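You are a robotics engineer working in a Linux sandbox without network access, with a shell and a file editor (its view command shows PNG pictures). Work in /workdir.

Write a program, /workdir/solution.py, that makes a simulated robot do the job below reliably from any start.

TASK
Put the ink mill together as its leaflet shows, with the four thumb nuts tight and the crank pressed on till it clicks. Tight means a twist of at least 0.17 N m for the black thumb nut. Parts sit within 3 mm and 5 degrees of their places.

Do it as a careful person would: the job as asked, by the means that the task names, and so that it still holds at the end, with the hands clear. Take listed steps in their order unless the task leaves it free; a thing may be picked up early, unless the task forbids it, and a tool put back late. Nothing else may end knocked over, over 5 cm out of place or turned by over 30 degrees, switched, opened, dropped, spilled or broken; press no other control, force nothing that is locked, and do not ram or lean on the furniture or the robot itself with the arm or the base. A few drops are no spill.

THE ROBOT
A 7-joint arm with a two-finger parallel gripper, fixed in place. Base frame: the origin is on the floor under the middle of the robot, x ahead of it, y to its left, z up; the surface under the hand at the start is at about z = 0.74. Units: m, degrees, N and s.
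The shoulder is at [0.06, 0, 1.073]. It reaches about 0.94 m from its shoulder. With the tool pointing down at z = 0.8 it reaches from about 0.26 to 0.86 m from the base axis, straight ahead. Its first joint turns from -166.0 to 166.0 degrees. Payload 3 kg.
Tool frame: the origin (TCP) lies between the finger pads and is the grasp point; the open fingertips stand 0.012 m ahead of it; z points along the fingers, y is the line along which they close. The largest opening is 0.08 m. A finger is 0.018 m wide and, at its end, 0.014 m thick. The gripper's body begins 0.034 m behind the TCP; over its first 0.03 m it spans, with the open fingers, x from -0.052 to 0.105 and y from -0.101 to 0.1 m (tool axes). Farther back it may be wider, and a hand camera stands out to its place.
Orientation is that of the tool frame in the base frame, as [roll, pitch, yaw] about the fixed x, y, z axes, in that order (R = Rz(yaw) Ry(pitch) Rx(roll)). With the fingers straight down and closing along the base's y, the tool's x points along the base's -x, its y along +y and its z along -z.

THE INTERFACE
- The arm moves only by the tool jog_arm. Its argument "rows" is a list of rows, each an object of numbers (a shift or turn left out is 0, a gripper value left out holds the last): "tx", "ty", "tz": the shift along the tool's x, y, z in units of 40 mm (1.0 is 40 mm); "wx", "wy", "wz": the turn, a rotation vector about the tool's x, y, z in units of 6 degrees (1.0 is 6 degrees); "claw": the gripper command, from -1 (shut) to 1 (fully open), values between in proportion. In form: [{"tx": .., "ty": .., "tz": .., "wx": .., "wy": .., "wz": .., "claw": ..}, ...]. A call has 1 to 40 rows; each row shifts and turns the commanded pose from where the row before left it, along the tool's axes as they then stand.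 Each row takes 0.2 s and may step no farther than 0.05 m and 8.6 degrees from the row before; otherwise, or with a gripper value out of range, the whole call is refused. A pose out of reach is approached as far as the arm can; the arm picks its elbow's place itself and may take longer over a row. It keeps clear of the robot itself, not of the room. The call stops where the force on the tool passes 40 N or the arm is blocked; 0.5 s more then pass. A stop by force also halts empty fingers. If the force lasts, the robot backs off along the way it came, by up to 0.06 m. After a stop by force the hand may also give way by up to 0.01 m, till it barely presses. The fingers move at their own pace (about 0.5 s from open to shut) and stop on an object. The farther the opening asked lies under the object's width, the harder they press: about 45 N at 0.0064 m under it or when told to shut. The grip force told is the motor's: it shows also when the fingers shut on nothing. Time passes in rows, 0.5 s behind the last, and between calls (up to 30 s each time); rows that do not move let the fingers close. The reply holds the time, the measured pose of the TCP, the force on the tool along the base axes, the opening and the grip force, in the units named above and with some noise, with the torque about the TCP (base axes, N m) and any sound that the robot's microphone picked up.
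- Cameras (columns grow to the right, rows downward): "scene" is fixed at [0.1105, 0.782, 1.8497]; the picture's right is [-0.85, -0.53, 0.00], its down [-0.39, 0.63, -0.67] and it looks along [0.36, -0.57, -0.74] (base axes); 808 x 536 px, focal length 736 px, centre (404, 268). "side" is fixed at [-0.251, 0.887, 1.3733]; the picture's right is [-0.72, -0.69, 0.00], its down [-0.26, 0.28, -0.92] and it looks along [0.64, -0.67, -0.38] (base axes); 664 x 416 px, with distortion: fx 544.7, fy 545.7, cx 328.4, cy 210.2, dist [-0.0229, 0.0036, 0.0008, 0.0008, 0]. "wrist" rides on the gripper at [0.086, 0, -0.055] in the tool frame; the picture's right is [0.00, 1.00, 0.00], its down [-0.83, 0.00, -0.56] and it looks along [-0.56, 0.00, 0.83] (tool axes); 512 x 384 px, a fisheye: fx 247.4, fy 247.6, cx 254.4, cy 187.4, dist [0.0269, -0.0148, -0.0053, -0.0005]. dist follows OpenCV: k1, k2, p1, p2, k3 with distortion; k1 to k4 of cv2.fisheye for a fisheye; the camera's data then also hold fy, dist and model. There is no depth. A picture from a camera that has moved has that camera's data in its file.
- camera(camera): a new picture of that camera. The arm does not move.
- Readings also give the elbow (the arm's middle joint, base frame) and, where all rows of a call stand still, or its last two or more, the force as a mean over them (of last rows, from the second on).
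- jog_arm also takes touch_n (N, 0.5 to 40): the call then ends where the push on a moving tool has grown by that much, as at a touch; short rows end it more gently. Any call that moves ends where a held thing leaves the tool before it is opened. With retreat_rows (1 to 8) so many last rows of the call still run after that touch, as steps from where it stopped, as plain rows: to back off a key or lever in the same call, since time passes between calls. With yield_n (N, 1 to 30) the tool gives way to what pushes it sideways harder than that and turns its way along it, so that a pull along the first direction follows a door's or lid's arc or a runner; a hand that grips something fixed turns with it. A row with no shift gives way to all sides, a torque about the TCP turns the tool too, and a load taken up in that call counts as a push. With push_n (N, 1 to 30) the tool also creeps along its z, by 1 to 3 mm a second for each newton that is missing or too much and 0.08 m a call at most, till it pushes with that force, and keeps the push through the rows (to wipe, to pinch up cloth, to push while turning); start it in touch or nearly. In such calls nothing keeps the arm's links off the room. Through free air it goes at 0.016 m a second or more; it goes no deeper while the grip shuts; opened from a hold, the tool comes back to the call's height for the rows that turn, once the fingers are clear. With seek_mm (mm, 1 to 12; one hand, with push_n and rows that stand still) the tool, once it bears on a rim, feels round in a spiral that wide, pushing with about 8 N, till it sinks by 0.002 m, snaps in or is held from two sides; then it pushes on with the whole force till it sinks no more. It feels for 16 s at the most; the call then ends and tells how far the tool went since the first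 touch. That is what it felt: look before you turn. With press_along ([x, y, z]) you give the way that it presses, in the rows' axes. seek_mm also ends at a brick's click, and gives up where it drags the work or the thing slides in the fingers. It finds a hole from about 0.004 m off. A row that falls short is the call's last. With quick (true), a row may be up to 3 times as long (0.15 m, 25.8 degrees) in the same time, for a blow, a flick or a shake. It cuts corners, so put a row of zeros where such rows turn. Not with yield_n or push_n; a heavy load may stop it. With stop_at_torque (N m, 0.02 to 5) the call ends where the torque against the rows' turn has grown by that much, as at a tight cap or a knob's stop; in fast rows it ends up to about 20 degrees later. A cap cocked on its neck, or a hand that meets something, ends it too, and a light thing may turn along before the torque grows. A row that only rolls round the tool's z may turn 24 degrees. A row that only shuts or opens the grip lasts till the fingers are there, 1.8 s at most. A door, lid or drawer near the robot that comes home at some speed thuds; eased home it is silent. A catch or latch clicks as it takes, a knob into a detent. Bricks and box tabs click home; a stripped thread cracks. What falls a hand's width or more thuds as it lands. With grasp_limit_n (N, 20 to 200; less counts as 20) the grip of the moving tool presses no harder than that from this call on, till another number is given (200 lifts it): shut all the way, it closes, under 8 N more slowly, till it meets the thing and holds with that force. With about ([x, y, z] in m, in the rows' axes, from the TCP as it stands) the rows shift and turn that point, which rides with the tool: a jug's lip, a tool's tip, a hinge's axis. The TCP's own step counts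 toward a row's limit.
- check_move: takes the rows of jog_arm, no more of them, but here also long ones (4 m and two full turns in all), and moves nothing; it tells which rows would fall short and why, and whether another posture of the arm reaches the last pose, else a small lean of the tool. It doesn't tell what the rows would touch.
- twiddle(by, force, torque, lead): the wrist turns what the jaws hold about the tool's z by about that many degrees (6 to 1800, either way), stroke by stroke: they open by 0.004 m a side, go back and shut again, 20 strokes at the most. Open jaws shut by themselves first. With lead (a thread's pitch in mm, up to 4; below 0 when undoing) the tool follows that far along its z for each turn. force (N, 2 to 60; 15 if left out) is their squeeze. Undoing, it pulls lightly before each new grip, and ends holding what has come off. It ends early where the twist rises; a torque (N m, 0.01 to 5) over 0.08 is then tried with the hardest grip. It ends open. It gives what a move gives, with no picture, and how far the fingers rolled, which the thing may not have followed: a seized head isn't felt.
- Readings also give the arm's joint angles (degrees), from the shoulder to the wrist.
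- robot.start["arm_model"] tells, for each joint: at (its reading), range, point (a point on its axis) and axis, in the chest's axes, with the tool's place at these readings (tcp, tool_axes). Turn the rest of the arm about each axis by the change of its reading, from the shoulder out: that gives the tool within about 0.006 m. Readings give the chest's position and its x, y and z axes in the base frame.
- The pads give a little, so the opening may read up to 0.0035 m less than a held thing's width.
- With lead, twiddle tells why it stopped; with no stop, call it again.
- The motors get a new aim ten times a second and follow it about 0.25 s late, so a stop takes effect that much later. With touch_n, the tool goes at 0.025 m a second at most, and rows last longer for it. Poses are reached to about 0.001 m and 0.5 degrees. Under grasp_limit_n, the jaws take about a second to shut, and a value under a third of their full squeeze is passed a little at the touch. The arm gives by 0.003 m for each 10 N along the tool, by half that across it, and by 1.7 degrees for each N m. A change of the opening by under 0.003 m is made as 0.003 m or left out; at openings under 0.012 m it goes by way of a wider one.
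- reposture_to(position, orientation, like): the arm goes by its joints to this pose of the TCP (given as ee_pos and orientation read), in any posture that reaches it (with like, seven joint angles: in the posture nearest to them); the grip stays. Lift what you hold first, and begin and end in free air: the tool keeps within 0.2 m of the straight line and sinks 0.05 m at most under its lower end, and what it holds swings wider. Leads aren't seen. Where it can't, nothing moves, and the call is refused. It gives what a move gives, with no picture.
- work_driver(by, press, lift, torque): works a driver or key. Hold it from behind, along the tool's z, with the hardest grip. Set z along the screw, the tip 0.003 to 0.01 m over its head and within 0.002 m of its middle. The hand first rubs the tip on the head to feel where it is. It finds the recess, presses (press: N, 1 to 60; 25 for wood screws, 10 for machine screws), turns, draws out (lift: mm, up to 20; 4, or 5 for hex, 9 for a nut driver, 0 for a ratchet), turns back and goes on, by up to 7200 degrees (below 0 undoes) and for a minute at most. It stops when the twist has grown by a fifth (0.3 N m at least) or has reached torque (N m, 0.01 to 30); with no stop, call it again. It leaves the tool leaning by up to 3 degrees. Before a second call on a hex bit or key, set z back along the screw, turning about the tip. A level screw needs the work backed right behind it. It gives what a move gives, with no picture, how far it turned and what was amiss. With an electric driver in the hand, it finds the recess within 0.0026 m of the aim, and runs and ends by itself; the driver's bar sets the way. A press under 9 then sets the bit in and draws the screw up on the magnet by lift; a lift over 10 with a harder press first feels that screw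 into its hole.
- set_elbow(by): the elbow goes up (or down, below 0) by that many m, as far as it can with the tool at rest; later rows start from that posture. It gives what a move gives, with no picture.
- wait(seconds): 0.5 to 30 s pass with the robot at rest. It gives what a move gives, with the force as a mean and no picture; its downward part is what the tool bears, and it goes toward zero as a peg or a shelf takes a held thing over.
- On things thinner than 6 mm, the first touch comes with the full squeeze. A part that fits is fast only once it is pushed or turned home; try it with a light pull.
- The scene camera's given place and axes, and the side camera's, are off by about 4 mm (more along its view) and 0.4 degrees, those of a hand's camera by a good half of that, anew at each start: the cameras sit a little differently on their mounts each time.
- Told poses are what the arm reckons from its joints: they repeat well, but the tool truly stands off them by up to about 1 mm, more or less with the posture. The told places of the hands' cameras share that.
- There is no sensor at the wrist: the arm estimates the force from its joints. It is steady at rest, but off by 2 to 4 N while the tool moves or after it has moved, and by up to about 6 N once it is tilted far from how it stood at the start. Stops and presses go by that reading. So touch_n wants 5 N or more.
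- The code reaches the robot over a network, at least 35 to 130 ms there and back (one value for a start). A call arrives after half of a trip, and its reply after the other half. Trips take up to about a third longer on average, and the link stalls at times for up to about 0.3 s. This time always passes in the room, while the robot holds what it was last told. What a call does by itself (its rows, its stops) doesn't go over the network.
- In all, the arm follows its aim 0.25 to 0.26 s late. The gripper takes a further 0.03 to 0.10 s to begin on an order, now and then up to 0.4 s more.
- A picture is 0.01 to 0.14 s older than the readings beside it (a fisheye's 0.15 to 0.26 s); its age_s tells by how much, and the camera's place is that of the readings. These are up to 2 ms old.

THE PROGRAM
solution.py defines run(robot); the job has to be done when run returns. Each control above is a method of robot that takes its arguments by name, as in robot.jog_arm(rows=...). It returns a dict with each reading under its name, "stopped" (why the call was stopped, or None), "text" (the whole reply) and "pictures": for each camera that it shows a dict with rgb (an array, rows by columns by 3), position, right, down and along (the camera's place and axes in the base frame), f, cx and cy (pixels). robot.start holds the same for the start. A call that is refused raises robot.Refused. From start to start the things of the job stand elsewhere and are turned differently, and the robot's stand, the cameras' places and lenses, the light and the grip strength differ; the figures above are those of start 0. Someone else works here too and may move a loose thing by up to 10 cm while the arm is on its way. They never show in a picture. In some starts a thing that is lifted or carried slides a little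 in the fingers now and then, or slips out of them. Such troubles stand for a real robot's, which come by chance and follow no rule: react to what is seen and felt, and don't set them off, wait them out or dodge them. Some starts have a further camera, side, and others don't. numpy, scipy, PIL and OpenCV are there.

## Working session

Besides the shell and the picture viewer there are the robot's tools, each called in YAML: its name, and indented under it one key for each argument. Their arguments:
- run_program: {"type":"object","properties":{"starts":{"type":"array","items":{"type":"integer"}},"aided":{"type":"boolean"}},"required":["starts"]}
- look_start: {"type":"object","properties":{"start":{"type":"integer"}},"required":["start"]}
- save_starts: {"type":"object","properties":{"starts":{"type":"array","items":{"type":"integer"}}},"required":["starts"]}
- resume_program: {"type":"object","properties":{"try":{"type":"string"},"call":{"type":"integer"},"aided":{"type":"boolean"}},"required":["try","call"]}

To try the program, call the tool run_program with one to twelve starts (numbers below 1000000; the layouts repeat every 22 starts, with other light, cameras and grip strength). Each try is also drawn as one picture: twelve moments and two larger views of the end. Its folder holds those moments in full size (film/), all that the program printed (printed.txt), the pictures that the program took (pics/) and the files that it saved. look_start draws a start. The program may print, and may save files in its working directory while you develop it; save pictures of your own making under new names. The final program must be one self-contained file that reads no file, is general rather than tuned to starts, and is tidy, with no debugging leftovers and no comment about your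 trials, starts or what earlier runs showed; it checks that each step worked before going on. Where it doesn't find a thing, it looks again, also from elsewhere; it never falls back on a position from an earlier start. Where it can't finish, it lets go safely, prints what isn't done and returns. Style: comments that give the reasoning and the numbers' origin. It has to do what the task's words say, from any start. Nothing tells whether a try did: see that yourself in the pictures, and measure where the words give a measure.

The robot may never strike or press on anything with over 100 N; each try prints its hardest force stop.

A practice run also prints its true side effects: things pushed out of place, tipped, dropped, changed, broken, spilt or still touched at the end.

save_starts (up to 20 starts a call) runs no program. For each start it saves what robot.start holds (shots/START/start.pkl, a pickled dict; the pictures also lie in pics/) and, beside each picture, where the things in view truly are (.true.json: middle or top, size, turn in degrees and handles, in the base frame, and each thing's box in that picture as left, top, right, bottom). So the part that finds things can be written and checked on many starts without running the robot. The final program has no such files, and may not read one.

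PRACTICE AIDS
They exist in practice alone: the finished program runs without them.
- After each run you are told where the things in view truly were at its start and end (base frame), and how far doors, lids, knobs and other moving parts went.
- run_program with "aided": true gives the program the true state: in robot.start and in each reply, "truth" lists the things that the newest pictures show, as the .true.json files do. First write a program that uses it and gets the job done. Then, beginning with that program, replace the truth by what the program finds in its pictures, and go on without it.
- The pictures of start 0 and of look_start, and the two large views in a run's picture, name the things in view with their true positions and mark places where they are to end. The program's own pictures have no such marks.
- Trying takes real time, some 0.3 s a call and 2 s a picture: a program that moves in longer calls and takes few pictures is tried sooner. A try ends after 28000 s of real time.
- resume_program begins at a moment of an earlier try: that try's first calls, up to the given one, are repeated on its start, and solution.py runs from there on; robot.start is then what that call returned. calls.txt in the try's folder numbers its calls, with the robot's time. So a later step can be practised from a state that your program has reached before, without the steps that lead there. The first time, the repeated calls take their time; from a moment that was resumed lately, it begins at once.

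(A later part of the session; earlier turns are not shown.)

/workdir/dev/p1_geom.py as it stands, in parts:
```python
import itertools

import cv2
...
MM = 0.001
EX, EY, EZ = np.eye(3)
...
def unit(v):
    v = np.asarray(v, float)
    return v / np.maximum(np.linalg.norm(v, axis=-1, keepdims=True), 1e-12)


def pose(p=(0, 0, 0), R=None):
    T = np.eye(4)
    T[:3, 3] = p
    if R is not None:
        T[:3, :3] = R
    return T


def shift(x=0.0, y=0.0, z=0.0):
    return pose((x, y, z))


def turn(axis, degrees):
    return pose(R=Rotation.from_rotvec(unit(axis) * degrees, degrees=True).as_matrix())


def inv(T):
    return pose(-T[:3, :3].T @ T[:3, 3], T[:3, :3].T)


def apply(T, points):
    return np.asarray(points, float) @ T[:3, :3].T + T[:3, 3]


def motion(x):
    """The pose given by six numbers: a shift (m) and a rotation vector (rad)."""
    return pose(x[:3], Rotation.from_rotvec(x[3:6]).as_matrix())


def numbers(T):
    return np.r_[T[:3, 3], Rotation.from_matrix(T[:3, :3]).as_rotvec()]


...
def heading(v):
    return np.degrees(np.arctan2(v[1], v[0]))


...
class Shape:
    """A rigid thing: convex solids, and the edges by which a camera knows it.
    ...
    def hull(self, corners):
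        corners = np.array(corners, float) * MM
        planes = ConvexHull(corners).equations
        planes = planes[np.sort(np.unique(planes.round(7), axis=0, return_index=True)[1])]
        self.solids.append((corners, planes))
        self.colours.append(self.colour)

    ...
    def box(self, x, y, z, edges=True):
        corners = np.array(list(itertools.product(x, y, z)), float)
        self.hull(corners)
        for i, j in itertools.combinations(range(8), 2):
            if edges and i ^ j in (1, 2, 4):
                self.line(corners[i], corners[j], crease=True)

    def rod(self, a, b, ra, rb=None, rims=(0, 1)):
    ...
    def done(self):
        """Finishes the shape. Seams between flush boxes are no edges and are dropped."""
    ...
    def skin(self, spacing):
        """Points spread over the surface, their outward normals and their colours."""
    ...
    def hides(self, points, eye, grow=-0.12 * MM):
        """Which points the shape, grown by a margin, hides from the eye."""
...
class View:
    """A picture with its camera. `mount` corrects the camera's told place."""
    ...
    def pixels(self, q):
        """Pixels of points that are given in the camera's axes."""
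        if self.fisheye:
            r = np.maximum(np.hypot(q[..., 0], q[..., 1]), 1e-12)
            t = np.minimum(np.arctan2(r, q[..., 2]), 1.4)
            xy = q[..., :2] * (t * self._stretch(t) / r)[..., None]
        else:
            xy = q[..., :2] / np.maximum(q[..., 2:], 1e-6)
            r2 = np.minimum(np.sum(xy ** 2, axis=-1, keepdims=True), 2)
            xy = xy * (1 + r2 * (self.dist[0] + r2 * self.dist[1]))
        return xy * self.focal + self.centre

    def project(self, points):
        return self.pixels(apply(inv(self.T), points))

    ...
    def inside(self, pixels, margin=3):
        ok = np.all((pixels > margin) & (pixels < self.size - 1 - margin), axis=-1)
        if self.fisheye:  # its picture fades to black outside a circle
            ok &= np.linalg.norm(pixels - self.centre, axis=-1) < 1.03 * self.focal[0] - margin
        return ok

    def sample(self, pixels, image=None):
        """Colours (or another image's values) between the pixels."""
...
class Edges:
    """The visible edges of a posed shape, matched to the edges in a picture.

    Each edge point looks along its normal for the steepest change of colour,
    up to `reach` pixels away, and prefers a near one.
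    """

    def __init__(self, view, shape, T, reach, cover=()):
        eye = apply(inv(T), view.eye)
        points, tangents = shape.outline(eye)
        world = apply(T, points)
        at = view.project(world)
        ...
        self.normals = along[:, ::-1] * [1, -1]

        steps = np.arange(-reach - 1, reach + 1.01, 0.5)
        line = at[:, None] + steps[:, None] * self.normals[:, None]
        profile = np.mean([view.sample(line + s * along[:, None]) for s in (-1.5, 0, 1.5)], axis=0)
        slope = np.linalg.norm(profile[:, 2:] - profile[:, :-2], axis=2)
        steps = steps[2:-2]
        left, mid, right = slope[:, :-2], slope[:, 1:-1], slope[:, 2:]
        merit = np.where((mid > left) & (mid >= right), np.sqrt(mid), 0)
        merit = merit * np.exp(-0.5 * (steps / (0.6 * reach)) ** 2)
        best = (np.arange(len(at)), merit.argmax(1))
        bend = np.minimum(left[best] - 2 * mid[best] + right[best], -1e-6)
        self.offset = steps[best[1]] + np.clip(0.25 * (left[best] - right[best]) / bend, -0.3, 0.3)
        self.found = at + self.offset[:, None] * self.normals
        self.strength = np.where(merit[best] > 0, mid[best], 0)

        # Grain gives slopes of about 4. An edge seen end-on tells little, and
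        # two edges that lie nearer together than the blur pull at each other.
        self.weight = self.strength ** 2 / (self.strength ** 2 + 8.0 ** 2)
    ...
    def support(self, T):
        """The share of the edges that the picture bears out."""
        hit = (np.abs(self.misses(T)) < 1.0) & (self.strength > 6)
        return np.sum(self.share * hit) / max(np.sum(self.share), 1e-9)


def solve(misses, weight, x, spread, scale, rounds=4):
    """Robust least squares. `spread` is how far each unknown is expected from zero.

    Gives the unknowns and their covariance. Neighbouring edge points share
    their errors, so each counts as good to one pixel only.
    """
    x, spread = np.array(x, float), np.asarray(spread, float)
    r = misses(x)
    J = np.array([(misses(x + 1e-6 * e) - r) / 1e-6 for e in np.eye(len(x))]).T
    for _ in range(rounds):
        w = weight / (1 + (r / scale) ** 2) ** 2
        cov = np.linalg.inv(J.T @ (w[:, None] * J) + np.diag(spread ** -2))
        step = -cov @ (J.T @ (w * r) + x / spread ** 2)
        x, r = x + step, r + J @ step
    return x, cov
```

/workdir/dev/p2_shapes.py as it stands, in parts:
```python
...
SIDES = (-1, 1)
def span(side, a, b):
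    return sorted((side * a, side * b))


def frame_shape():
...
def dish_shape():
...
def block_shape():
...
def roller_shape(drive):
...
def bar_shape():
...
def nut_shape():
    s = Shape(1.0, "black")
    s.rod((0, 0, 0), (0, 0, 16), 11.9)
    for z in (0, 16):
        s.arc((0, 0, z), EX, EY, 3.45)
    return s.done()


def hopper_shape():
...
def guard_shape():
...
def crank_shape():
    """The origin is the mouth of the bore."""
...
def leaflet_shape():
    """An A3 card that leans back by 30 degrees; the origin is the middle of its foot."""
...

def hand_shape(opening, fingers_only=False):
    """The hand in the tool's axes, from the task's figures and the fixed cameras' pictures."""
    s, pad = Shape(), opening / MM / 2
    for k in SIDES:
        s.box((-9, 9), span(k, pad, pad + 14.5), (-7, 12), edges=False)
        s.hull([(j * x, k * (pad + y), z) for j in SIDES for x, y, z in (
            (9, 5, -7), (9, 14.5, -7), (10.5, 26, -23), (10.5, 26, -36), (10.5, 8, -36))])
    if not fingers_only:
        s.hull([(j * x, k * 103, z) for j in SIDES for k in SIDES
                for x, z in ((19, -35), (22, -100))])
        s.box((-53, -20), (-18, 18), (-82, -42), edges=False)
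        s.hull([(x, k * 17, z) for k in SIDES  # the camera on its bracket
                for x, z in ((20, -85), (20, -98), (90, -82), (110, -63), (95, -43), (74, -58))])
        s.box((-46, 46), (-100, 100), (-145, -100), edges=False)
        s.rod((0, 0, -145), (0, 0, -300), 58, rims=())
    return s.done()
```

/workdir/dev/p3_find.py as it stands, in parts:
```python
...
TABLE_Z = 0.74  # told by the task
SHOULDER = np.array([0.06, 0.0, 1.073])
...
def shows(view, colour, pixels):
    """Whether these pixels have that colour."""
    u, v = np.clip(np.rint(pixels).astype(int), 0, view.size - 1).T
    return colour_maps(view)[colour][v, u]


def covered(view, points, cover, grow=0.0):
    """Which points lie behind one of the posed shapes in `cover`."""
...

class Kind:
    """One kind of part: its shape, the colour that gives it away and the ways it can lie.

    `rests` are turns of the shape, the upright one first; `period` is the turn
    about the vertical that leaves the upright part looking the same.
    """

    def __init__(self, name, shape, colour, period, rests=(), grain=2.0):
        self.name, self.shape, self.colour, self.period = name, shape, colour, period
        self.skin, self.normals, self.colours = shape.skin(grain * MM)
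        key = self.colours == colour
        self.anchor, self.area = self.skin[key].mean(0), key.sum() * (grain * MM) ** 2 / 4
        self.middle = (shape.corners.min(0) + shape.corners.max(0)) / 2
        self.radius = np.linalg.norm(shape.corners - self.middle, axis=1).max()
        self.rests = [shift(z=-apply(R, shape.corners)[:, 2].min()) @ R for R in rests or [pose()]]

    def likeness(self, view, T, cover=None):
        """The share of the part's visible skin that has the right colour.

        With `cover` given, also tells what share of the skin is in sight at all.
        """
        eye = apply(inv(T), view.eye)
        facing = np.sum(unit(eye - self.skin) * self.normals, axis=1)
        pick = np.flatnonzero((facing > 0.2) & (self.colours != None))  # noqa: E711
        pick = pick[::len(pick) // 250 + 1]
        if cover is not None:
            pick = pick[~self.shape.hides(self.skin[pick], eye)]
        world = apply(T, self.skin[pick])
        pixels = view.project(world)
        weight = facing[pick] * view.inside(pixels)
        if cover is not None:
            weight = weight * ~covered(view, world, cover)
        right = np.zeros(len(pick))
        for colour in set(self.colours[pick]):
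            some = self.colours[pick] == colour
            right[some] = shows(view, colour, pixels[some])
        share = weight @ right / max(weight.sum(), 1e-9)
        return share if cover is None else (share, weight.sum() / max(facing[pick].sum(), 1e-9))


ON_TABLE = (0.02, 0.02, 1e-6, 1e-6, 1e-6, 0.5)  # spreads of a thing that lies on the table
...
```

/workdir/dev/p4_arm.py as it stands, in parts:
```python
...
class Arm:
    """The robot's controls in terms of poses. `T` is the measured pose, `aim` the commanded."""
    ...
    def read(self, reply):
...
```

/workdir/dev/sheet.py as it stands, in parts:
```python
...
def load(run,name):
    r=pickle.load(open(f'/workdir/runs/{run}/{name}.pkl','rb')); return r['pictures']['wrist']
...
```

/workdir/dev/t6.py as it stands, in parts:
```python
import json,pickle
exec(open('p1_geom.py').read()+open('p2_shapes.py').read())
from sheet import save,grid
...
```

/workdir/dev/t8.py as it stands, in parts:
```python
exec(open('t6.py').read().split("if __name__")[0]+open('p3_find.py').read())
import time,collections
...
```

View /workdir/pics/a.png

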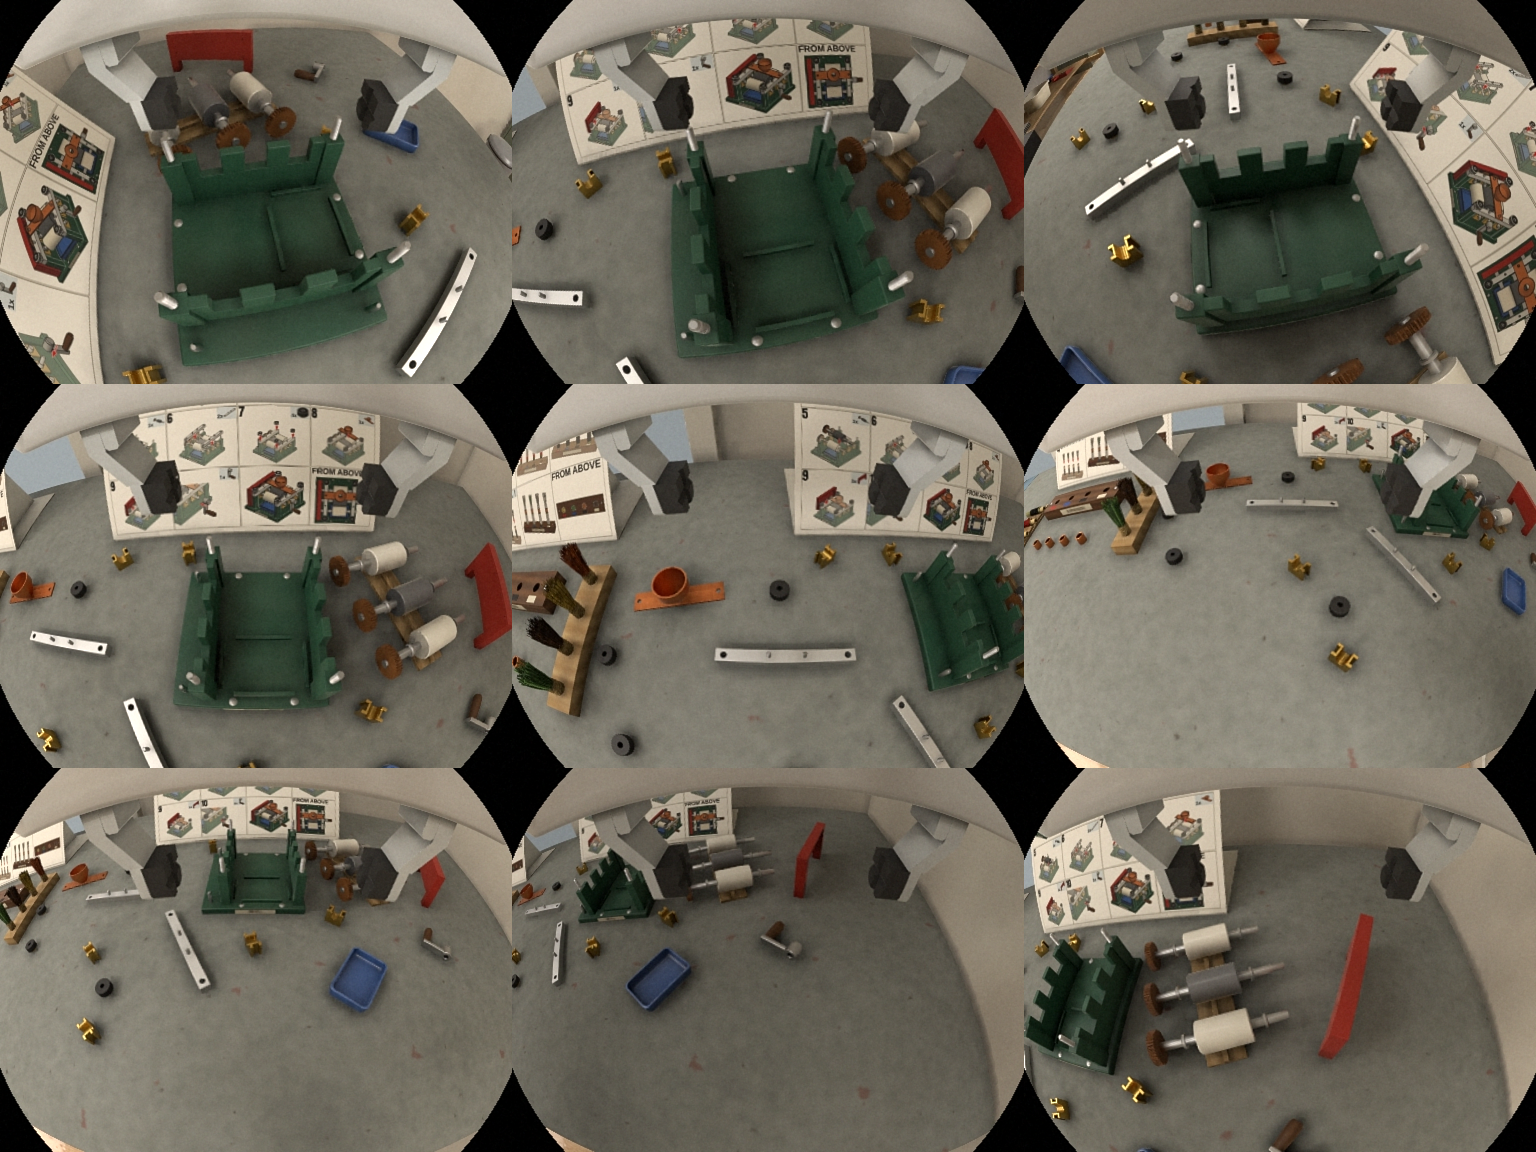

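```bash
cd /workdir/dev; python - <<'E'
s=open('p3_find.py').read()
i=s.index('class Kind:')
head=s[:i]
open('p3_find.py','w').write(head+'''class Kind:
    """One kind of part: its shape, the colours that give it away and the ways it can lie.

    `rests` are turns of the shape, the usual ones first, and `usual` is their
    number; `period` is the turn about the vertical that leaves it looking the same.
    """

    def __init__(self, name, shape, seeds, period, rests=(pose(),), usual=1, grain=2.0):
        self.name, self.shape, self.period, self.usual = name, shape, period, usual
        self.skin, self.normals, self.colours = shape.skin(grain * MM)
        self.seeds = {c: (self.skin[self.colours == c].mean(0),  # its middle, its mean outline
                          np.sum(self.colours == c) * (grain * MM) ** 2 / 4) for c in seeds}
        self.middle = (shape.corners.min(0) + shape.corners.max(0)) / 2
        self.radius = np.linalg.norm(shape.corners - self.middle, axis=1).max()
        self.rests = [shift(z=R[2, 3] - apply(pose(R=R[:3, :3]), shape.corners)[:, 2].min())
                      @ pose(R=R[:3, :3]) for R in rests]
        painted = np.flatnonzero(self.colours != None)  # noqa: E711
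        self.painted = painted[::len(painted) // 500 + 1]

    def likeness(self, view, T, cover=None):
        """The share of the part's visible skin that has the right colour.

        With `cover` given, also tells what share of the skin is in sight at all.
        """
        eye, pick = apply(inv(T), view.eye), self.painted
        facing = np.sum(unit(eye - self.skin[pick]) * self.normals[pick], axis=1)
        pick, facing = pick[facing > 0.2], facing[facing > 0.2]
        if cover is not None:
            own = self.shape.hides(self.skin[pick], eye)
            pick, facing = pick[~own], facing[~own]
        world = apply(T, self.skin[pick])
        pixels = view.project(world)
        weight = facing * view.inside(pixels)
        if cover is not None:
            weight = weight * ~covered(view, world, [*cover, *view.cover])
        right, colours = np.zeros(len(pick)), self.colours[pick]
        for colour in set(colours):
            right[colours == colour] = shows(view, colour, pixels[colours == colour])
        share = weight @ right / max(weight.sum(), 1e-9)
        return share if cover is None else (share, weight.sum() / max(facing.sum(), 1e-9))


ON_TABLE = (0.02, 0.02, 1e-6, 1e-6, 1e-6, 0.5)  # spreads of a thing that lies on the table


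def fit(shape, views, T, spread=ON_TABLE, reaches=(5, 3, 2), cover=(), axes=None):
    """Moves a shape till its edges meet those in the views.

    `spread` tells how far it may well lie from T, along and about `axes`: by
    default the base's axes, through the shape's middle. Gives the pose and
    the share of its edges that were seen.
    """
    if axes is None:
        axes = pose(apply(T, shape.corners.mean(0)))
    rest, x = inv(axes) @ T, np.zeros(6)
    for reach in reaches:
        edges = [Edges(v, shape, axes @ motion(x) @ rest, reach, [*cover, *v.cover]) for v in views]

        def misses(y):
            return np.concatenate([e.misses(axes @ motion(y) @ rest) for e in edges])

        x = solve(misses, np.concatenate([e.weight for e in edges]), x, spread, 0.45 * reach)
    T = axes @ motion(x) @ rest
    return T, np.average([e.support(T) for e in edges], weights=[len(e.points) + 1e-9 for e in edges])


def guesses(kind, view, blob, colour, rest):
    """Poses of a part, resting that way, that would explain a blob; the best first."""
    anchor = apply(rest, kind.seeds[colour][0])
    middle = blob.mean(0) + anchor[2] / (view.eye[2] - TABLE_Z) * (view.eye - blob.mean(0))

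    def posed(x):
        return (shift(*middle[:2], TABLE_Z) @ turn(EZ, x[2])
                @ shift(x[0] - anchor[0], x[1] - anchor[1]) @ rest)

    def merit(x):
        T = posed(x)
        back = inv(T)
        return kind.likeness(view, T) * np.mean(
            kind.shape.hides(apply(back, blob), apply(back, view.eye), 1.0 * MM))

    step = min(15, np.degrees(0.008 / kind.radius))
    period = kind.period if rest is kind.rests[0] else 360
    yaws = np.linspace(0, period, max(1, int(period / step)), endpoint=False)
    merits = np.array([merit((0, 0, a)) for a in yaws])
    peaks = np.flatnonzero((merits >= np.roll(merits, 1)) & (merits >= np.roll(merits, -1))
                           & (merits > max(0.15, 0.7 * merits.max())))
    found = []
    for k in sorted(peaks, key=lambda k: -merits[k])[:3]:
        x, best = np.array([0, 0, yaws[k]]), merits[k]
        for size in (8, 3, 1):
            for move in np.diag([size * MM, size * MM, step * size / 16 * (period > 0)]):
                for sign in SIDES:
                    while move.any() and (better := merit(x + sign * move)) > best + 1e-3:
                        x, best = x + sign * move, better
        found.append((best, posed(x)))
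    return [T for best, T in sorted(found, key=lambda f: -f[0]) if best > 0.35]


def calibrate(pictures, frame, cover):
    """The hand camera's true seat and the frame's pose, from pictures round the frame."""
    spread = [2 * MM] * 3 + [0.005] * 3 + [0.02, 0.02, 0.3 * MM, 1e-3, 1e-3, 0.1]
    x, views = np.zeros(12), [View(p) for p in pictures]
    for reach in (10, 6, 4, 3, 2, 2):
        for v in views:
            v.T = v.told @ motion(x[:6])
        edges = [Edges(v, FRAME.shape, frame @ motion(x[6:]), reach, cover(v)) for v in views]

        def misses(y):
            return np.concatenate([e.misses(frame @ motion(y[6:]), e.view.told @ motion(y[:6]))
                                   for e in edges])

        x = solve(misses, np.concatenate([e.weight for e in edges]), x, spread, 0.45 * reach)
    frame = frame @ motion(x[6:])
    return motion(x[:6]), frame, np.mean([e.support(frame) for e in edges])


def find_leaflet(view, frame):
    """The leaflet stands by the frame and faces the robot; its rim is brighter than all round it."""
    rim, way = LEAFLET.points[::4], LEAFLET.tangents[::4]
    inward = 0.012 * unit(np.cross(way, np.cross(rim.mean(0) - rim, way)))
    light = np.log(cv2.GaussianBlur(view.smooth.mean(2), (0, 0), 1.5) + 5)
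    places = np.mgrid[-0.4:0.41:0.02, -0.4:0.41:0.02, 0:1].reshape(3, -1).T + frame[:3, 3]
    found = []
    for yaw in heading(frame[:3, 3] - SHOULDER) + np.arange(-60, 61, 5):
        a, b = (view.project(apply(turn(EZ, yaw), rim + k * inward) + places[:, None]) for k in SIDES)
        step = np.tanh(5 * (view.sample(b, light) - view.sample(a, light)))
        merit = np.mean(step * view.inside(a) * view.inside(b), axis=1)
        found.append((merit.max(), pose(places[merit.argmax()]) @ turn(EZ, yaw)))
    merit, T = max(found, key=lambda f: f[0])
    return fit(LEAFLET, [view], T, reaches=(8, 5, 3, 2))[0] if merit > 0.45 else None


LEAFLET = leaflet_shape()
FRAME = Kind("frame", frame_shape(), ["green"], 360, grain=4)
ON_SIDE, ON_END, UPSIDE_DOWN = turn(EX, 90), turn(EY, 90), turn(EX, 180)
ON_RACK = shift(z=5.3 * MM)
DISH = Kind("dish", dish_shape(), ["blue"], 180)
BLOCK = Kind("block", block_shape(), ["brass"], 180, (pose(), ON_SIDE, ON_END, UPSIDE_DOWN), grain=1.5)
ROLLER = Kind("white roller", roller_shape(False), ["white", "brown"], 360, (ON_RACK, pose()))
DRIVE = Kind("drive roller", roller_shape(True), ["grey", "brown"], 360, (ON_RACK, pose()))
BAR = Kind("cap bar", bar_shape(), ["white"], 180, (pose(), ON_SIDE))
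NUT = Kind("thumb nut", nut_shape(), ["black"], 0, (pose(), ON_SIDE))
HOPPER = Kind("hopper", hopper_shape(), ["copper"], 180)
GUARD = Kind("guard", guard_shape(), ["red"], 360, (pose(), ON_SIDE, inv(ON_SIDE)), grain=3)
CRANK = Kind("crank", crank_shape(), ["brown"], 360, (ON_END, inv(ON_END), inv(ON_SIDE)), usual=2)
WANTED = {DISH: 1, BLOCK: 6, ROLLER: 2, DRIVE: 1, BAR: 2, NUT: 4, HOPPER: 1, GUARD: 1, CRANK: 1}
''')
s=open('p1_geom.py').read()
s=s.replace('''    Gives the unknowns and their covariance. Neighbouring edge points share
    their errors, so each counts as good to one pixel only.
''','''    Neighbouring edge points share their errors, so each counts as good to one pixel only.
''').replace('''        cov = np.linalg.inv(J.T @ (w[:, None] * J) + np.diag(spread ** -2))
        step = -cov @ (J.T @ (w * r) + x / spread ** 2)
''','''        step = -np.linalg.solve(J.T @ (w[:, None] * J) + np.diag(spread ** -2),
                                J.T @ (w * r) + x / spread ** 2)
''').replace("    return x, cov\n","    return x\n")
open('p1_geom.py','w').write(s)
E
cat > off.py <<'E'
import json,pickle,time,sys,glob,os
exec(''.join(open(f'/workdir/dev/{f}').read() for f in ('p1_geom.py','p2_shapes.py','p3_find.py','p4_arm.py')))
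from sheet import save,grid,load
np.set_printoptions(precision=2,suppress=True,linewidth=170)
KN=dict(dish=DISH,block=BLOCK,white=ROLLER,grey=DRIVE,bar=BAR,nut=NUT,hopper=HOPPER,guard=GUARD)
def truth(i):
    seen={}
    for c in ['scene','wrist','side']:
        for t in json.load(open(f'/workdir/shots/{i}/pics/000_{c}.true.json'))['things']: seen[tuple(t['centre'])]=t
    out=[]
    for t in seen.values():
        k=t['name'].split()[-1]; x,y,z=t['centre']; a=t['yaw']
        if k=='roller':
            k=t['name'].split()[0]
            if k=='white': T=shift(x,y,.7637)@turn(EZ,a+180)@shift(0,-0.0065,0)
            else: T=shift(x,y,.7637)@turn(EZ,a)@shift(0,0.001,0)
        else: T=shift(x,y,.74)@turn(EZ,a+90)
        out.append((KN[k],T))
    return out
def draw(v,items,scale=1,gain=1.3):
    im=np.clip(cv2.resize(v.rgb,None,fx=scale,fy=scale,interpolation=cv2.INTER_CUBIC)*float(gain),0,255).astype(np.uint8)
    for sh,T in items:
        e=Edges(v,sh,T,2,v.cover)
        if not len(e.points): continue
        for p,m,s in zip((v.project(apply(T,e.points))+0.5)*scale-0.5,e.misses(T),e.strength):
            cv2.circle(im,(int(p[0]*16),int(p[1]*16)),8,(0,255,255) if abs(m)<1 and s>6 else (255,0,0),-1,cv2.LINE_AA,4)
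    return im
E
cat > t9.py <<'E'
from off import *
frames=pickle.load(open('frames.pkl','rb'))
out={}
for i in (1,2,4,5,6,10):
    run=f'006_start{i}'; st=pickle.load(open(f'../runs/{run}/start.pkl','rb'))
    a=Arm(type('R',(),dict(start=st))); TC=inv(a.T)@View(st['pictures']['wrist']).told
    H=hand_shape(0.08); t0=time.time()
    M,F,s=calibrate([load(run,f'cal{k}') for k in range(4)],frames[i],lambda v:[(H,v.told@inv(TC))])
    L=find_leaflet(View(st['pictures']['scene']),F)
    print(i,numbers(TC)[:3]*1000,'mount',numbers(M)[:3]*1000,np.degrees(numbers(M)[3:]),'dF',numbers(inv(frames[i])@F)[:3]*1000,np.degrees(numbers(inv(frames[i])@F)[3:]),round(s,2),round(time.time()-t0,1))
    for n in ['cal0','cal1','cal2','cal3','sur0','sur3']:
        v=View(load(run,n),M); v.cover=[(H,v.told@inv(TC))]
        T,s=fit(FRAME.shape,[v],F,(2e-3,2e-3,2e-3,3e-3,3e-3,3e-3),(3,2,2)); x=numbers(inv(F)@T); print('   ',n,x[:3]*1000,np.degrees(x[3:]),round(s,2))
    out[i]=(TC,M,F,L)
pickle.dump(out,open('cal6.pkl','wb'))
E
python t9.py
```

```text
1 [ 85.1  -0.2 -55.2] mount [0. 0. 0.] [0. 0. 0.] dF [0. 0. 0.] [0. 0. 0.] 0.0 0.5
    cal0 [0. 0. 0.] [0. 0. 0.] 0.0
    cal1 [0. 0. 0.] [0. 0. 0.] 0.0
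    cal2 [0. 0. 0.] [0. 0. 0.] 0.0
    cal3 [0. 0. 0.] [0. 0. 0.] 0.0
    sur0 [0. 0. 0.] [0. 0. 0.] 0.0
    sur3 [0. 0. 0.] [0. 0. 0.] 0.0
2 [ 86.3    0.15 -54.7 ] mount [0. 0. 0.] [0. 0. 0.] dF [0. 0. 0.] [0. 0. 0.] 0.0 0.5
    cal0 [0. 0. 0.] [0. 0. 0.] 0.0
    cal1 [0. 0. 0.] [0. 0. 0.] 0.0
    cal2 [0. 0. 0.] [0. 0. 0.] 0.0
    cal3 [0. 0. 0.] [0. 0. 0.] 0.0
    sur0 [0. 0. 0.] [0. 0. 0.] 0.0
    sur3 [0. 0. 0.] [0. 0. 0.] 0.0
4 [ 85.1   -0.   -54.65] mount [0. 0. 0.] [0. 0. 0.] dF [0. 0. 0.] [0. 0. 0.] 0.0 0.5
    cal0 [0. 0. 0.] [0. 0. 0.] 0.0
    cal1 [0. 0. 0.] [0. 0. 0.] 0.0
    cal2 [0. 0. 0.] [0. 0. 0.] 0.0
    cal3 [0. 0. 0.] [0. 0. 0.] 0.0
    sur0 [0. 0. 0.] [0. 0. 0.] 0.0
    sur3 [0. 0. 0.] [0. 0. 0.] 0.0
5 [ 85.4   -0.05 -54.6 ] mount [0. 0. 0.] [0. 0. 0.] dF [0. 0. 0.] [0. 0. 0.] 0.0 0.5
    cal0 [0. 0. 0.] [0. 0. 0.] 0.0
    cal1 [0. 0. 0.] [0. 0. 0.] 0.0
    cal2 [0. 0. 0.] [0. 0. 0.] 0.0
    cal3 [0. 0. 0.] [0. 0. 0.] 0.0
    sur0 [0. 0. 0.] [0. 0. 0.] 0.0
    sur3 [0. 0. 0.] [0. 0. 0.] 0.0
6 [ 86.     0.05 -55.1 ] mount [0. 0. 0.] [0. 0. 0.] dF [0. 0. 0.] [0. 0. 0.] 0.0 0.5
    cal0 [0. 0. 0.] [0. 0. 0.] 0.0
    cal1 [0. 0. 0.] [0. 0. 0.] 0.0
    cal2 [0. 0. 0.] [0. 0. 0.] 0.0
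    cal3 [0. 0. 0.] [0. 0. 0.] 0.0
    sur0 [0. 0. 0.] [0. 0. 0.] 0.0
    sur3 [0. 0. 0.] [0. 0. 0.] 0.0
10 [ 85.9   -0.2  -55.05] mount [0. 0. 0.] [0. 0. 0.] dF [0. 0. 0.] [0. 0. 0.] 0.0 0.5
    cal0 [0. 0. 0.] [0. 0. 0.] 0.0
    cal1 [0. 0. 0.] [0. 0. 0.] 0.0
    cal2 [0. 0. 0.] [0. 0. 0.] 0.0
    cal3 [0. 0. 0.] [0. 0. 0.] 0.0
    sur0 [0. 0. 0.] [0. 0. 0.] 0.0
    sur3 [0. 0. 0.] [0. 0. 0.] 0.0
```

```bash
cd /workdir/dev; python - <<'E'
s=open('p2_shapes.py').read()
i=s.index('def hand_shape')
s=s[:i]+'''@functools.lru_cache(maxsize=None)
def hand_shape(opening, whole=True):
    """The hand in the tool's axes, or only as much of it as its own camera sees.

    The measures are the task's, filled in from the fixed cameras' pictures.
    """
    s, pad = Shape(), opening / MM / 2
    for k in SIDES:
        s.box((-9, 9), span(k, pad, pad + 14.5), (-7, 12), edges=False)
        s.hull([(j * x, k * (pad + y), z) for j in SIDES for x, y, z in (
            (9, 5, -7), (9, 14.5, -7), (10.5, 26, -23), (10.5, 26, -36), (10.5, 8, -36))])
    s.hull([(j * x, k * 103, z) for j in SIDES for k in SIDES for x, z in ((19, -35), (22, -100))])
    if whole:
        s.box((-53, -20), (-18, 18), (-82, -42), edges=False)
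        s.hull([(x, k * 17, z) for k in SIDES  # the camera on its bracket
                for x, z in ((20, -85), (20, -98), (90, -82), (110, -63), (95, -43), (74, -58))])
        s.box((-46, 46), (-100, 100), (-145, -100), edges=False)
        s.rod((0, 0, -145), (0, 0, -300), 58, rims=())
    return s.done()
'''
open('p2_shapes.py','w').write(s)
s=open('p1_geom.py').read().replace('import itertools\n','import functools\nimport itertools\n',1); open('p1_geom.py','w').write(s)
E
sed -i 's/hand_shape(0.08)/hand_shape(0.08,False)/' t9.py; python t9.py
```

```text
1 [ 85.1  -0.2 -55.2] mount [-0.95 -2.06  2.1 ] [-0.22 -0.12 -0.06] dF [3.5  1.31 0.06] [-0.05 -0.02 -0.18] 0.36 0.8
    cal0 [0.79 0.41 0.27] [-0.01  0.08  0.03] 0.25
    cal1 [-0.07 -0.11  0.3 ] [-0.24  0.12 -0.07] 0.79
    cal2 [ 0.1  -0.08  0.02] [ 0.01 -0.05  0.07] 0.32
    cal3 [-0.57  0.77 -0.16] [-0.03  0.03  0.3 ] 0.19
    sur0 [ 0.01 -0.92  0.22] [-0.14  0.01  0.04] 0.77
    sur3 [ 0.55 -2.29 -0.12] [-0.19 -0.15  0.09] 0.84
2 [ 86.3    0.15 -54.7 ] mount [ 2.84 -0.64  1.19] [-0.73  0.17 -0.  ] dF [4.48 1.96 0.03] [ 0.01  0.01 -0.32] 0.69 0.7
    cal0 [ 0.16 -0.2   0.  ] [-0.02 -0.03 -0.01] 0.68
    cal1 [-0.05 -0.02 -0.16] [-0.1  -0.06 -0.09] 0.64
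    cal2 [-0.23  0.09 -0.49] [-0.01  0.07 -0.07] 0.72
    cal3 [0.14 0.18 0.32] [-0.03  0.08  0.12] 0.74
    sur0 [ 0.41  0.06 -0.2 ] [-0.14 -0.07 -0.01] 0.65
    sur3 [ 1.35 -0.24 -0.23] [-0.05 -0.14 -0.04] 0.74
4 [ 85.1   -0.   -54.65] mount [-0.98  1.35 -1.52] [-0.21  0.27  0.22] dF [-0.47 -1.46 -0.05] [-0.04 -0.03  0.53] 0.16 0.7
    cal0 [0.   0.29 1.07] [-0.02  0.03  0.08] 0.1
    cal1 [ 0.27 -0.67  0.66] [-0.05 -0.08  0.14] 0.15
    cal2 [-0.45 -0.49 -0.43] [-0.1  -0.03 -0.09] 0.25
    cal3 [ 0.51 -0.01 -0.22] [-0.11 -0.04 -0.24] 0.2
    sur0 [-0.64 -0.4   3.56] [-0.04 -0.04 -0.  ] 0.16
    sur3 [3.57 0.26 0.21] [ 0.08  0.06 -0.04] 0.36
5 [ 85.4   -0.05 -54.6 ] mount [ 1.82 -0.59 -0.12] [-0.13  0.11 -0.01] dF [-3.6  -2.29  0.  ] [0.02 0.01 0.3 ] 0.78 0.7
    cal0 [ 0.16  0.3  -0.27] [ 0.14 -0.07  0.1 ] 0.78
    cal1 [ 0.01 -0.17 -0.37] [-0.12  0.07 -0.13] 0.78
    cal2 [ 0.16 -0.05  0.18] [-0.01  0.    0.04] 0.8
    cal3 [-0.08 -0.12  0.59] [-0.01 -0.05  0.01] 0.84
    sur0 [ 0.19 -0.08 -0.53] [-0.2   0.04  0.09] 0.78
    sur3 [ 0.79  0.3  -0.43] [-0.13 -0.06  0.05] 0.87
6 [ 86.     0.05 -55.1 ] mount [3.28 4.27 0.44] [ 1.17 -0.3  -0.33] dF [-0.36  0.34 -0.05] [ 0.03  0.08 -0.64] 0.27 0.7
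    cal0 [ 0.38  0.16 -0.13] [-0.01 -0.    0.19] 0.3
    cal1 [0.22 0.35 0.18] [ 0.06  0.   -0.18] 0.15
    cal2 [ 1.37 -2.03  2.58] [-0.74 -0.33  0.26] 0.73
    cal3 [-0.25  0.81  0.89] [-0.16 -0.03  0.19] 0.35
    sur0 [-1.26  0.83  1.47] [ 0.15 -0.01 -0.07] 0.21
    sur3 [0.58 0.23 1.17] [ 0.    0.   -0.02] 0.31
10 [ 85.9   -0.2  -55.05] mount [-1.34  1.06  1.05] [-0.53 -0.07  0.1 ] dF [-2.1  -2.36 -0.01] [ 0.06 -0.02 -0.37] 0.74 0.7
    cal0 [ 0.32 -0.38 -0.23] [-0.04 -0.08  0.07] 0.74
    cal1 [-0.17 -0.11 -0.03] [-0.04 -0.   -0.06] 0.7
    cal2 [-0.33  0.21 -0.18] [ 0.1  -0.01 -0.02] 0.78
    cal3 [0.18 0.21 0.11] [-0.03  0.07  0.02] 0.8
    sur0 [ 0.29 -0.2   0.14] [-0.04 -0.06  0.14] 0.72
    sur3 [ 1.05 -1.33  0.56] [-0.14 -0.16  0.02] 0.78
```

```bash
cd /workdir/dev; python - <<'E'
s=open('p1_geom.py').read()
a=s.index("    Each edge point looks along its normal for the steepest")
b=s.index('    """',a)
s=s[:a]+'''    Each edge point looks along its normal for a steep change of colour, up to
    `reach` pixels away. With a long reach the points first agree on one shift
    of the whole outline, so that each doesn't run to an edge of its own.
'''+s[b:]
s=s.replace('''        merit = np.where((mid > left) & (mid >= right), np.sqrt(mid), 0)
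        merit = merit * np.exp(-0.5 * (steps / (0.6 * reach)) ** 2)
''','''        expected, width = np.zeros((len(at), 1)), 0.6 * reach
        if reach > 4 and len(at):
            shifts = np.mgrid[-reach:reach + 1, -reach:reach + 1].reshape(2, -1)
            shifts = shifts[:, np.hypot(*shifts) <= reach]
            some = slice(None, None, len(at) // 400 + 1)
            votes = cv2.GaussianBlur(mid[some] / (mid[some] + 20), (7, 1), 0.15 * reach)
            column = np.rint(2 * (self.normals[some] @ shifts + reach - 0.5)).astype(int)
            votes = np.take_along_axis(votes, column.clip(0, len(steps) - 1), axis=1).sum(0)
            agreed = shifts[:, np.argmax(votes * (1 - 0.08 * (np.hypot(*shifts) / reach) ** 2))]
            expected, width = (self.normals @ agreed)[:, None], 0.35 * reach
        merit = np.where((mid > left) & (mid >= right), np.sqrt(mid), 0)
        merit = merit * np.exp(-0.5 * ((steps - expected) / width) ** 2)
''')
open('p1_geom.py','w').write(s)
s=open('p3_find.py').read()
s=s.replace("for reach in (10, 6, 4, 3, 2, 2):","for reach in (16, 10, 6, 4, 3, 2, 2):")
open('p3_find.py','w').write(s)
E
python t9.py
```

```text
1 [ 85.1  -0.2 -55.2] mount [ 0.88 -0.2   4.08] [-0.28  0.18  0.1 ] dF [6.75 3.9  0.08] [ 0.04  0.05 -0.18] 0.79 0.9
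    cal0 [ 0.25 -0.05 -0.35] [ 0.04 -0.09  0.05] 0.79
    cal1 [-0.16 -0.03 -0.14] [-0.08 -0.   -0.04] 0.79
    cal2 [0.03 0.06 0.09] [ 0.09  0.02 -0.09] 0.77
    cal3 [-0.1   0.03  0.21] [-0.    0.05  0.03] 0.82
    sur0 [-0.37 -0.14 -0.14] [-0.01 -0.05  0.06] 0.77
    sur3 [ 0.02 -1.37 -0.18] [-0.1  -0.2   0.08] 0.84
2 [ 86.3    0.15 -54.7 ] mount [ 2.84 -0.64  1.19] [-0.74  0.17 -0.  ] dF [4.48 1.96 0.03] [ 0.01  0.01 -0.32] 0.69 0.9
    cal0 [ 0.16 -0.2  -0.  ] [-0.03 -0.02 -0.01] 0.69
    cal1 [-0.05 -0.02 -0.16] [-0.1  -0.06 -0.09] 0.64
    cal2 [-0.23  0.09 -0.49] [-0.01  0.07 -0.08] 0.72
    cal3 [0.13 0.18 0.31] [-0.03  0.09  0.12] 0.74
    sur0 [ 0.43  0.06 -0.2 ] [-0.14 -0.08 -0.01] 0.65
    sur3 [ 1.38 -0.24 -0.25] [-0.05 -0.14 -0.04] 0.74
4 [ 85.1   -0.   -54.65] mount [ 1.68 -2.93  0.77] [-0.09  0.15  0.  ] dF [-5.3  -8.94  0.04] [ 0.1   0.02 -0.59] 0.77 0.9
    cal0 [ 0.    0.19 -0.  ] [ 0.22 -0.04  0.08] 0.78
    cal1 [ 0.09 -0.01  0.13] [-0.06 -0.06 -0.05] 0.7
    cal2 [-0.1  -0.05  0.04] [ 0.03  0.03 -0.05] 0.77
    cal3 [-0.09  0.05 -0.09] [0.01 0.06 0.01] 0.83
    sur0 [ 0.23 -0.53  0.74] [-0.09 -0.04  0.14] 0.74
    sur3 [-0.04 -0.96  1.25] [-0.11 -0.17  0.04] 0.82
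5 [ 85.4   -0.05 -54.6 ] mount [ 1.82 -0.6  -0.12] [-0.13  0.11 -0.02] dF [-3.6  -2.29  0.  ] [0.02 0.01 0.3 ] 0.78 0.9
    cal0 [ 0.16  0.3  -0.27] [ 0.14 -0.07  0.1 ] 0.78
    cal1 [ 0.02 -0.17 -0.37] [-0.12  0.07 -0.13] 0.77
    cal2 [ 0.16 -0.05  0.18] [-0.01  0.    0.04] 0.8
    cal3 [-0.09 -0.12  0.59] [-0.01 -0.05  0.01] 0.84
    sur0 [ 0.19 -0.08 -0.53] [-0.2   0.04  0.09] 0.78
    sur3 [ 0.8   0.3  -0.43] [-0.13 -0.06  0.05] 0.87
6 [ 86.     0.05 -55.1 ] mount [ 5.67 -0.11  2.29] [ 0.04  0.24 -0.04] dF [-2.89  0.    0.06] [-0.02 -0.03 -0.25] 0.73 0.9
    cal0 [ 0.19  0.03 -0.53] [ 0.02 -0.06 -0.01] 0.75
    cal1 [-0.4  -0.37  0.39] [-0.07  0.09  0.05] 0.73
    cal2 [-0.27  0.23  0.18] [ 0.05  0.03 -0.06] 0.75
    cal3 [ 0.13 -0.04  0.2 ] [-0.    0.03 -0.02] 0.79
    sur0 [-0.66 -0.1   0.46] [-0.07  0.06  0.01] 0.75
    sur3 [-0.41 -0.17  0.27] [-0.05 -0.06 -0.03] 0.79
10 [ 85.9   -0.2  -55.05] mount [-1.34  1.07  1.05] [-0.53 -0.08  0.1 ] dF [-2.1  -2.36 -0.01] [ 0.06 -0.02 -0.37] 0.74 0.9
    cal0 [ 0.32 -0.39 -0.24] [-0.04 -0.08  0.07] 0.74
    cal1 [-0.17 -0.11 -0.03] [-0.04 -0.   -0.06] 0.7
    cal2 [-0.33  0.21 -0.18] [ 0.1  -0.01 -0.02] 0.78
    cal3 [0.18 0.22 0.1 ] [-0.02  0.06  0.02] 0.8
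    sur0 [ 0.3  -0.2   0.13] [-0.04 -0.06  0.14] 0.72
    sur3 [ 1.05 -1.33  0.55] [-0.14 -0.16  0.02] 0.78
```

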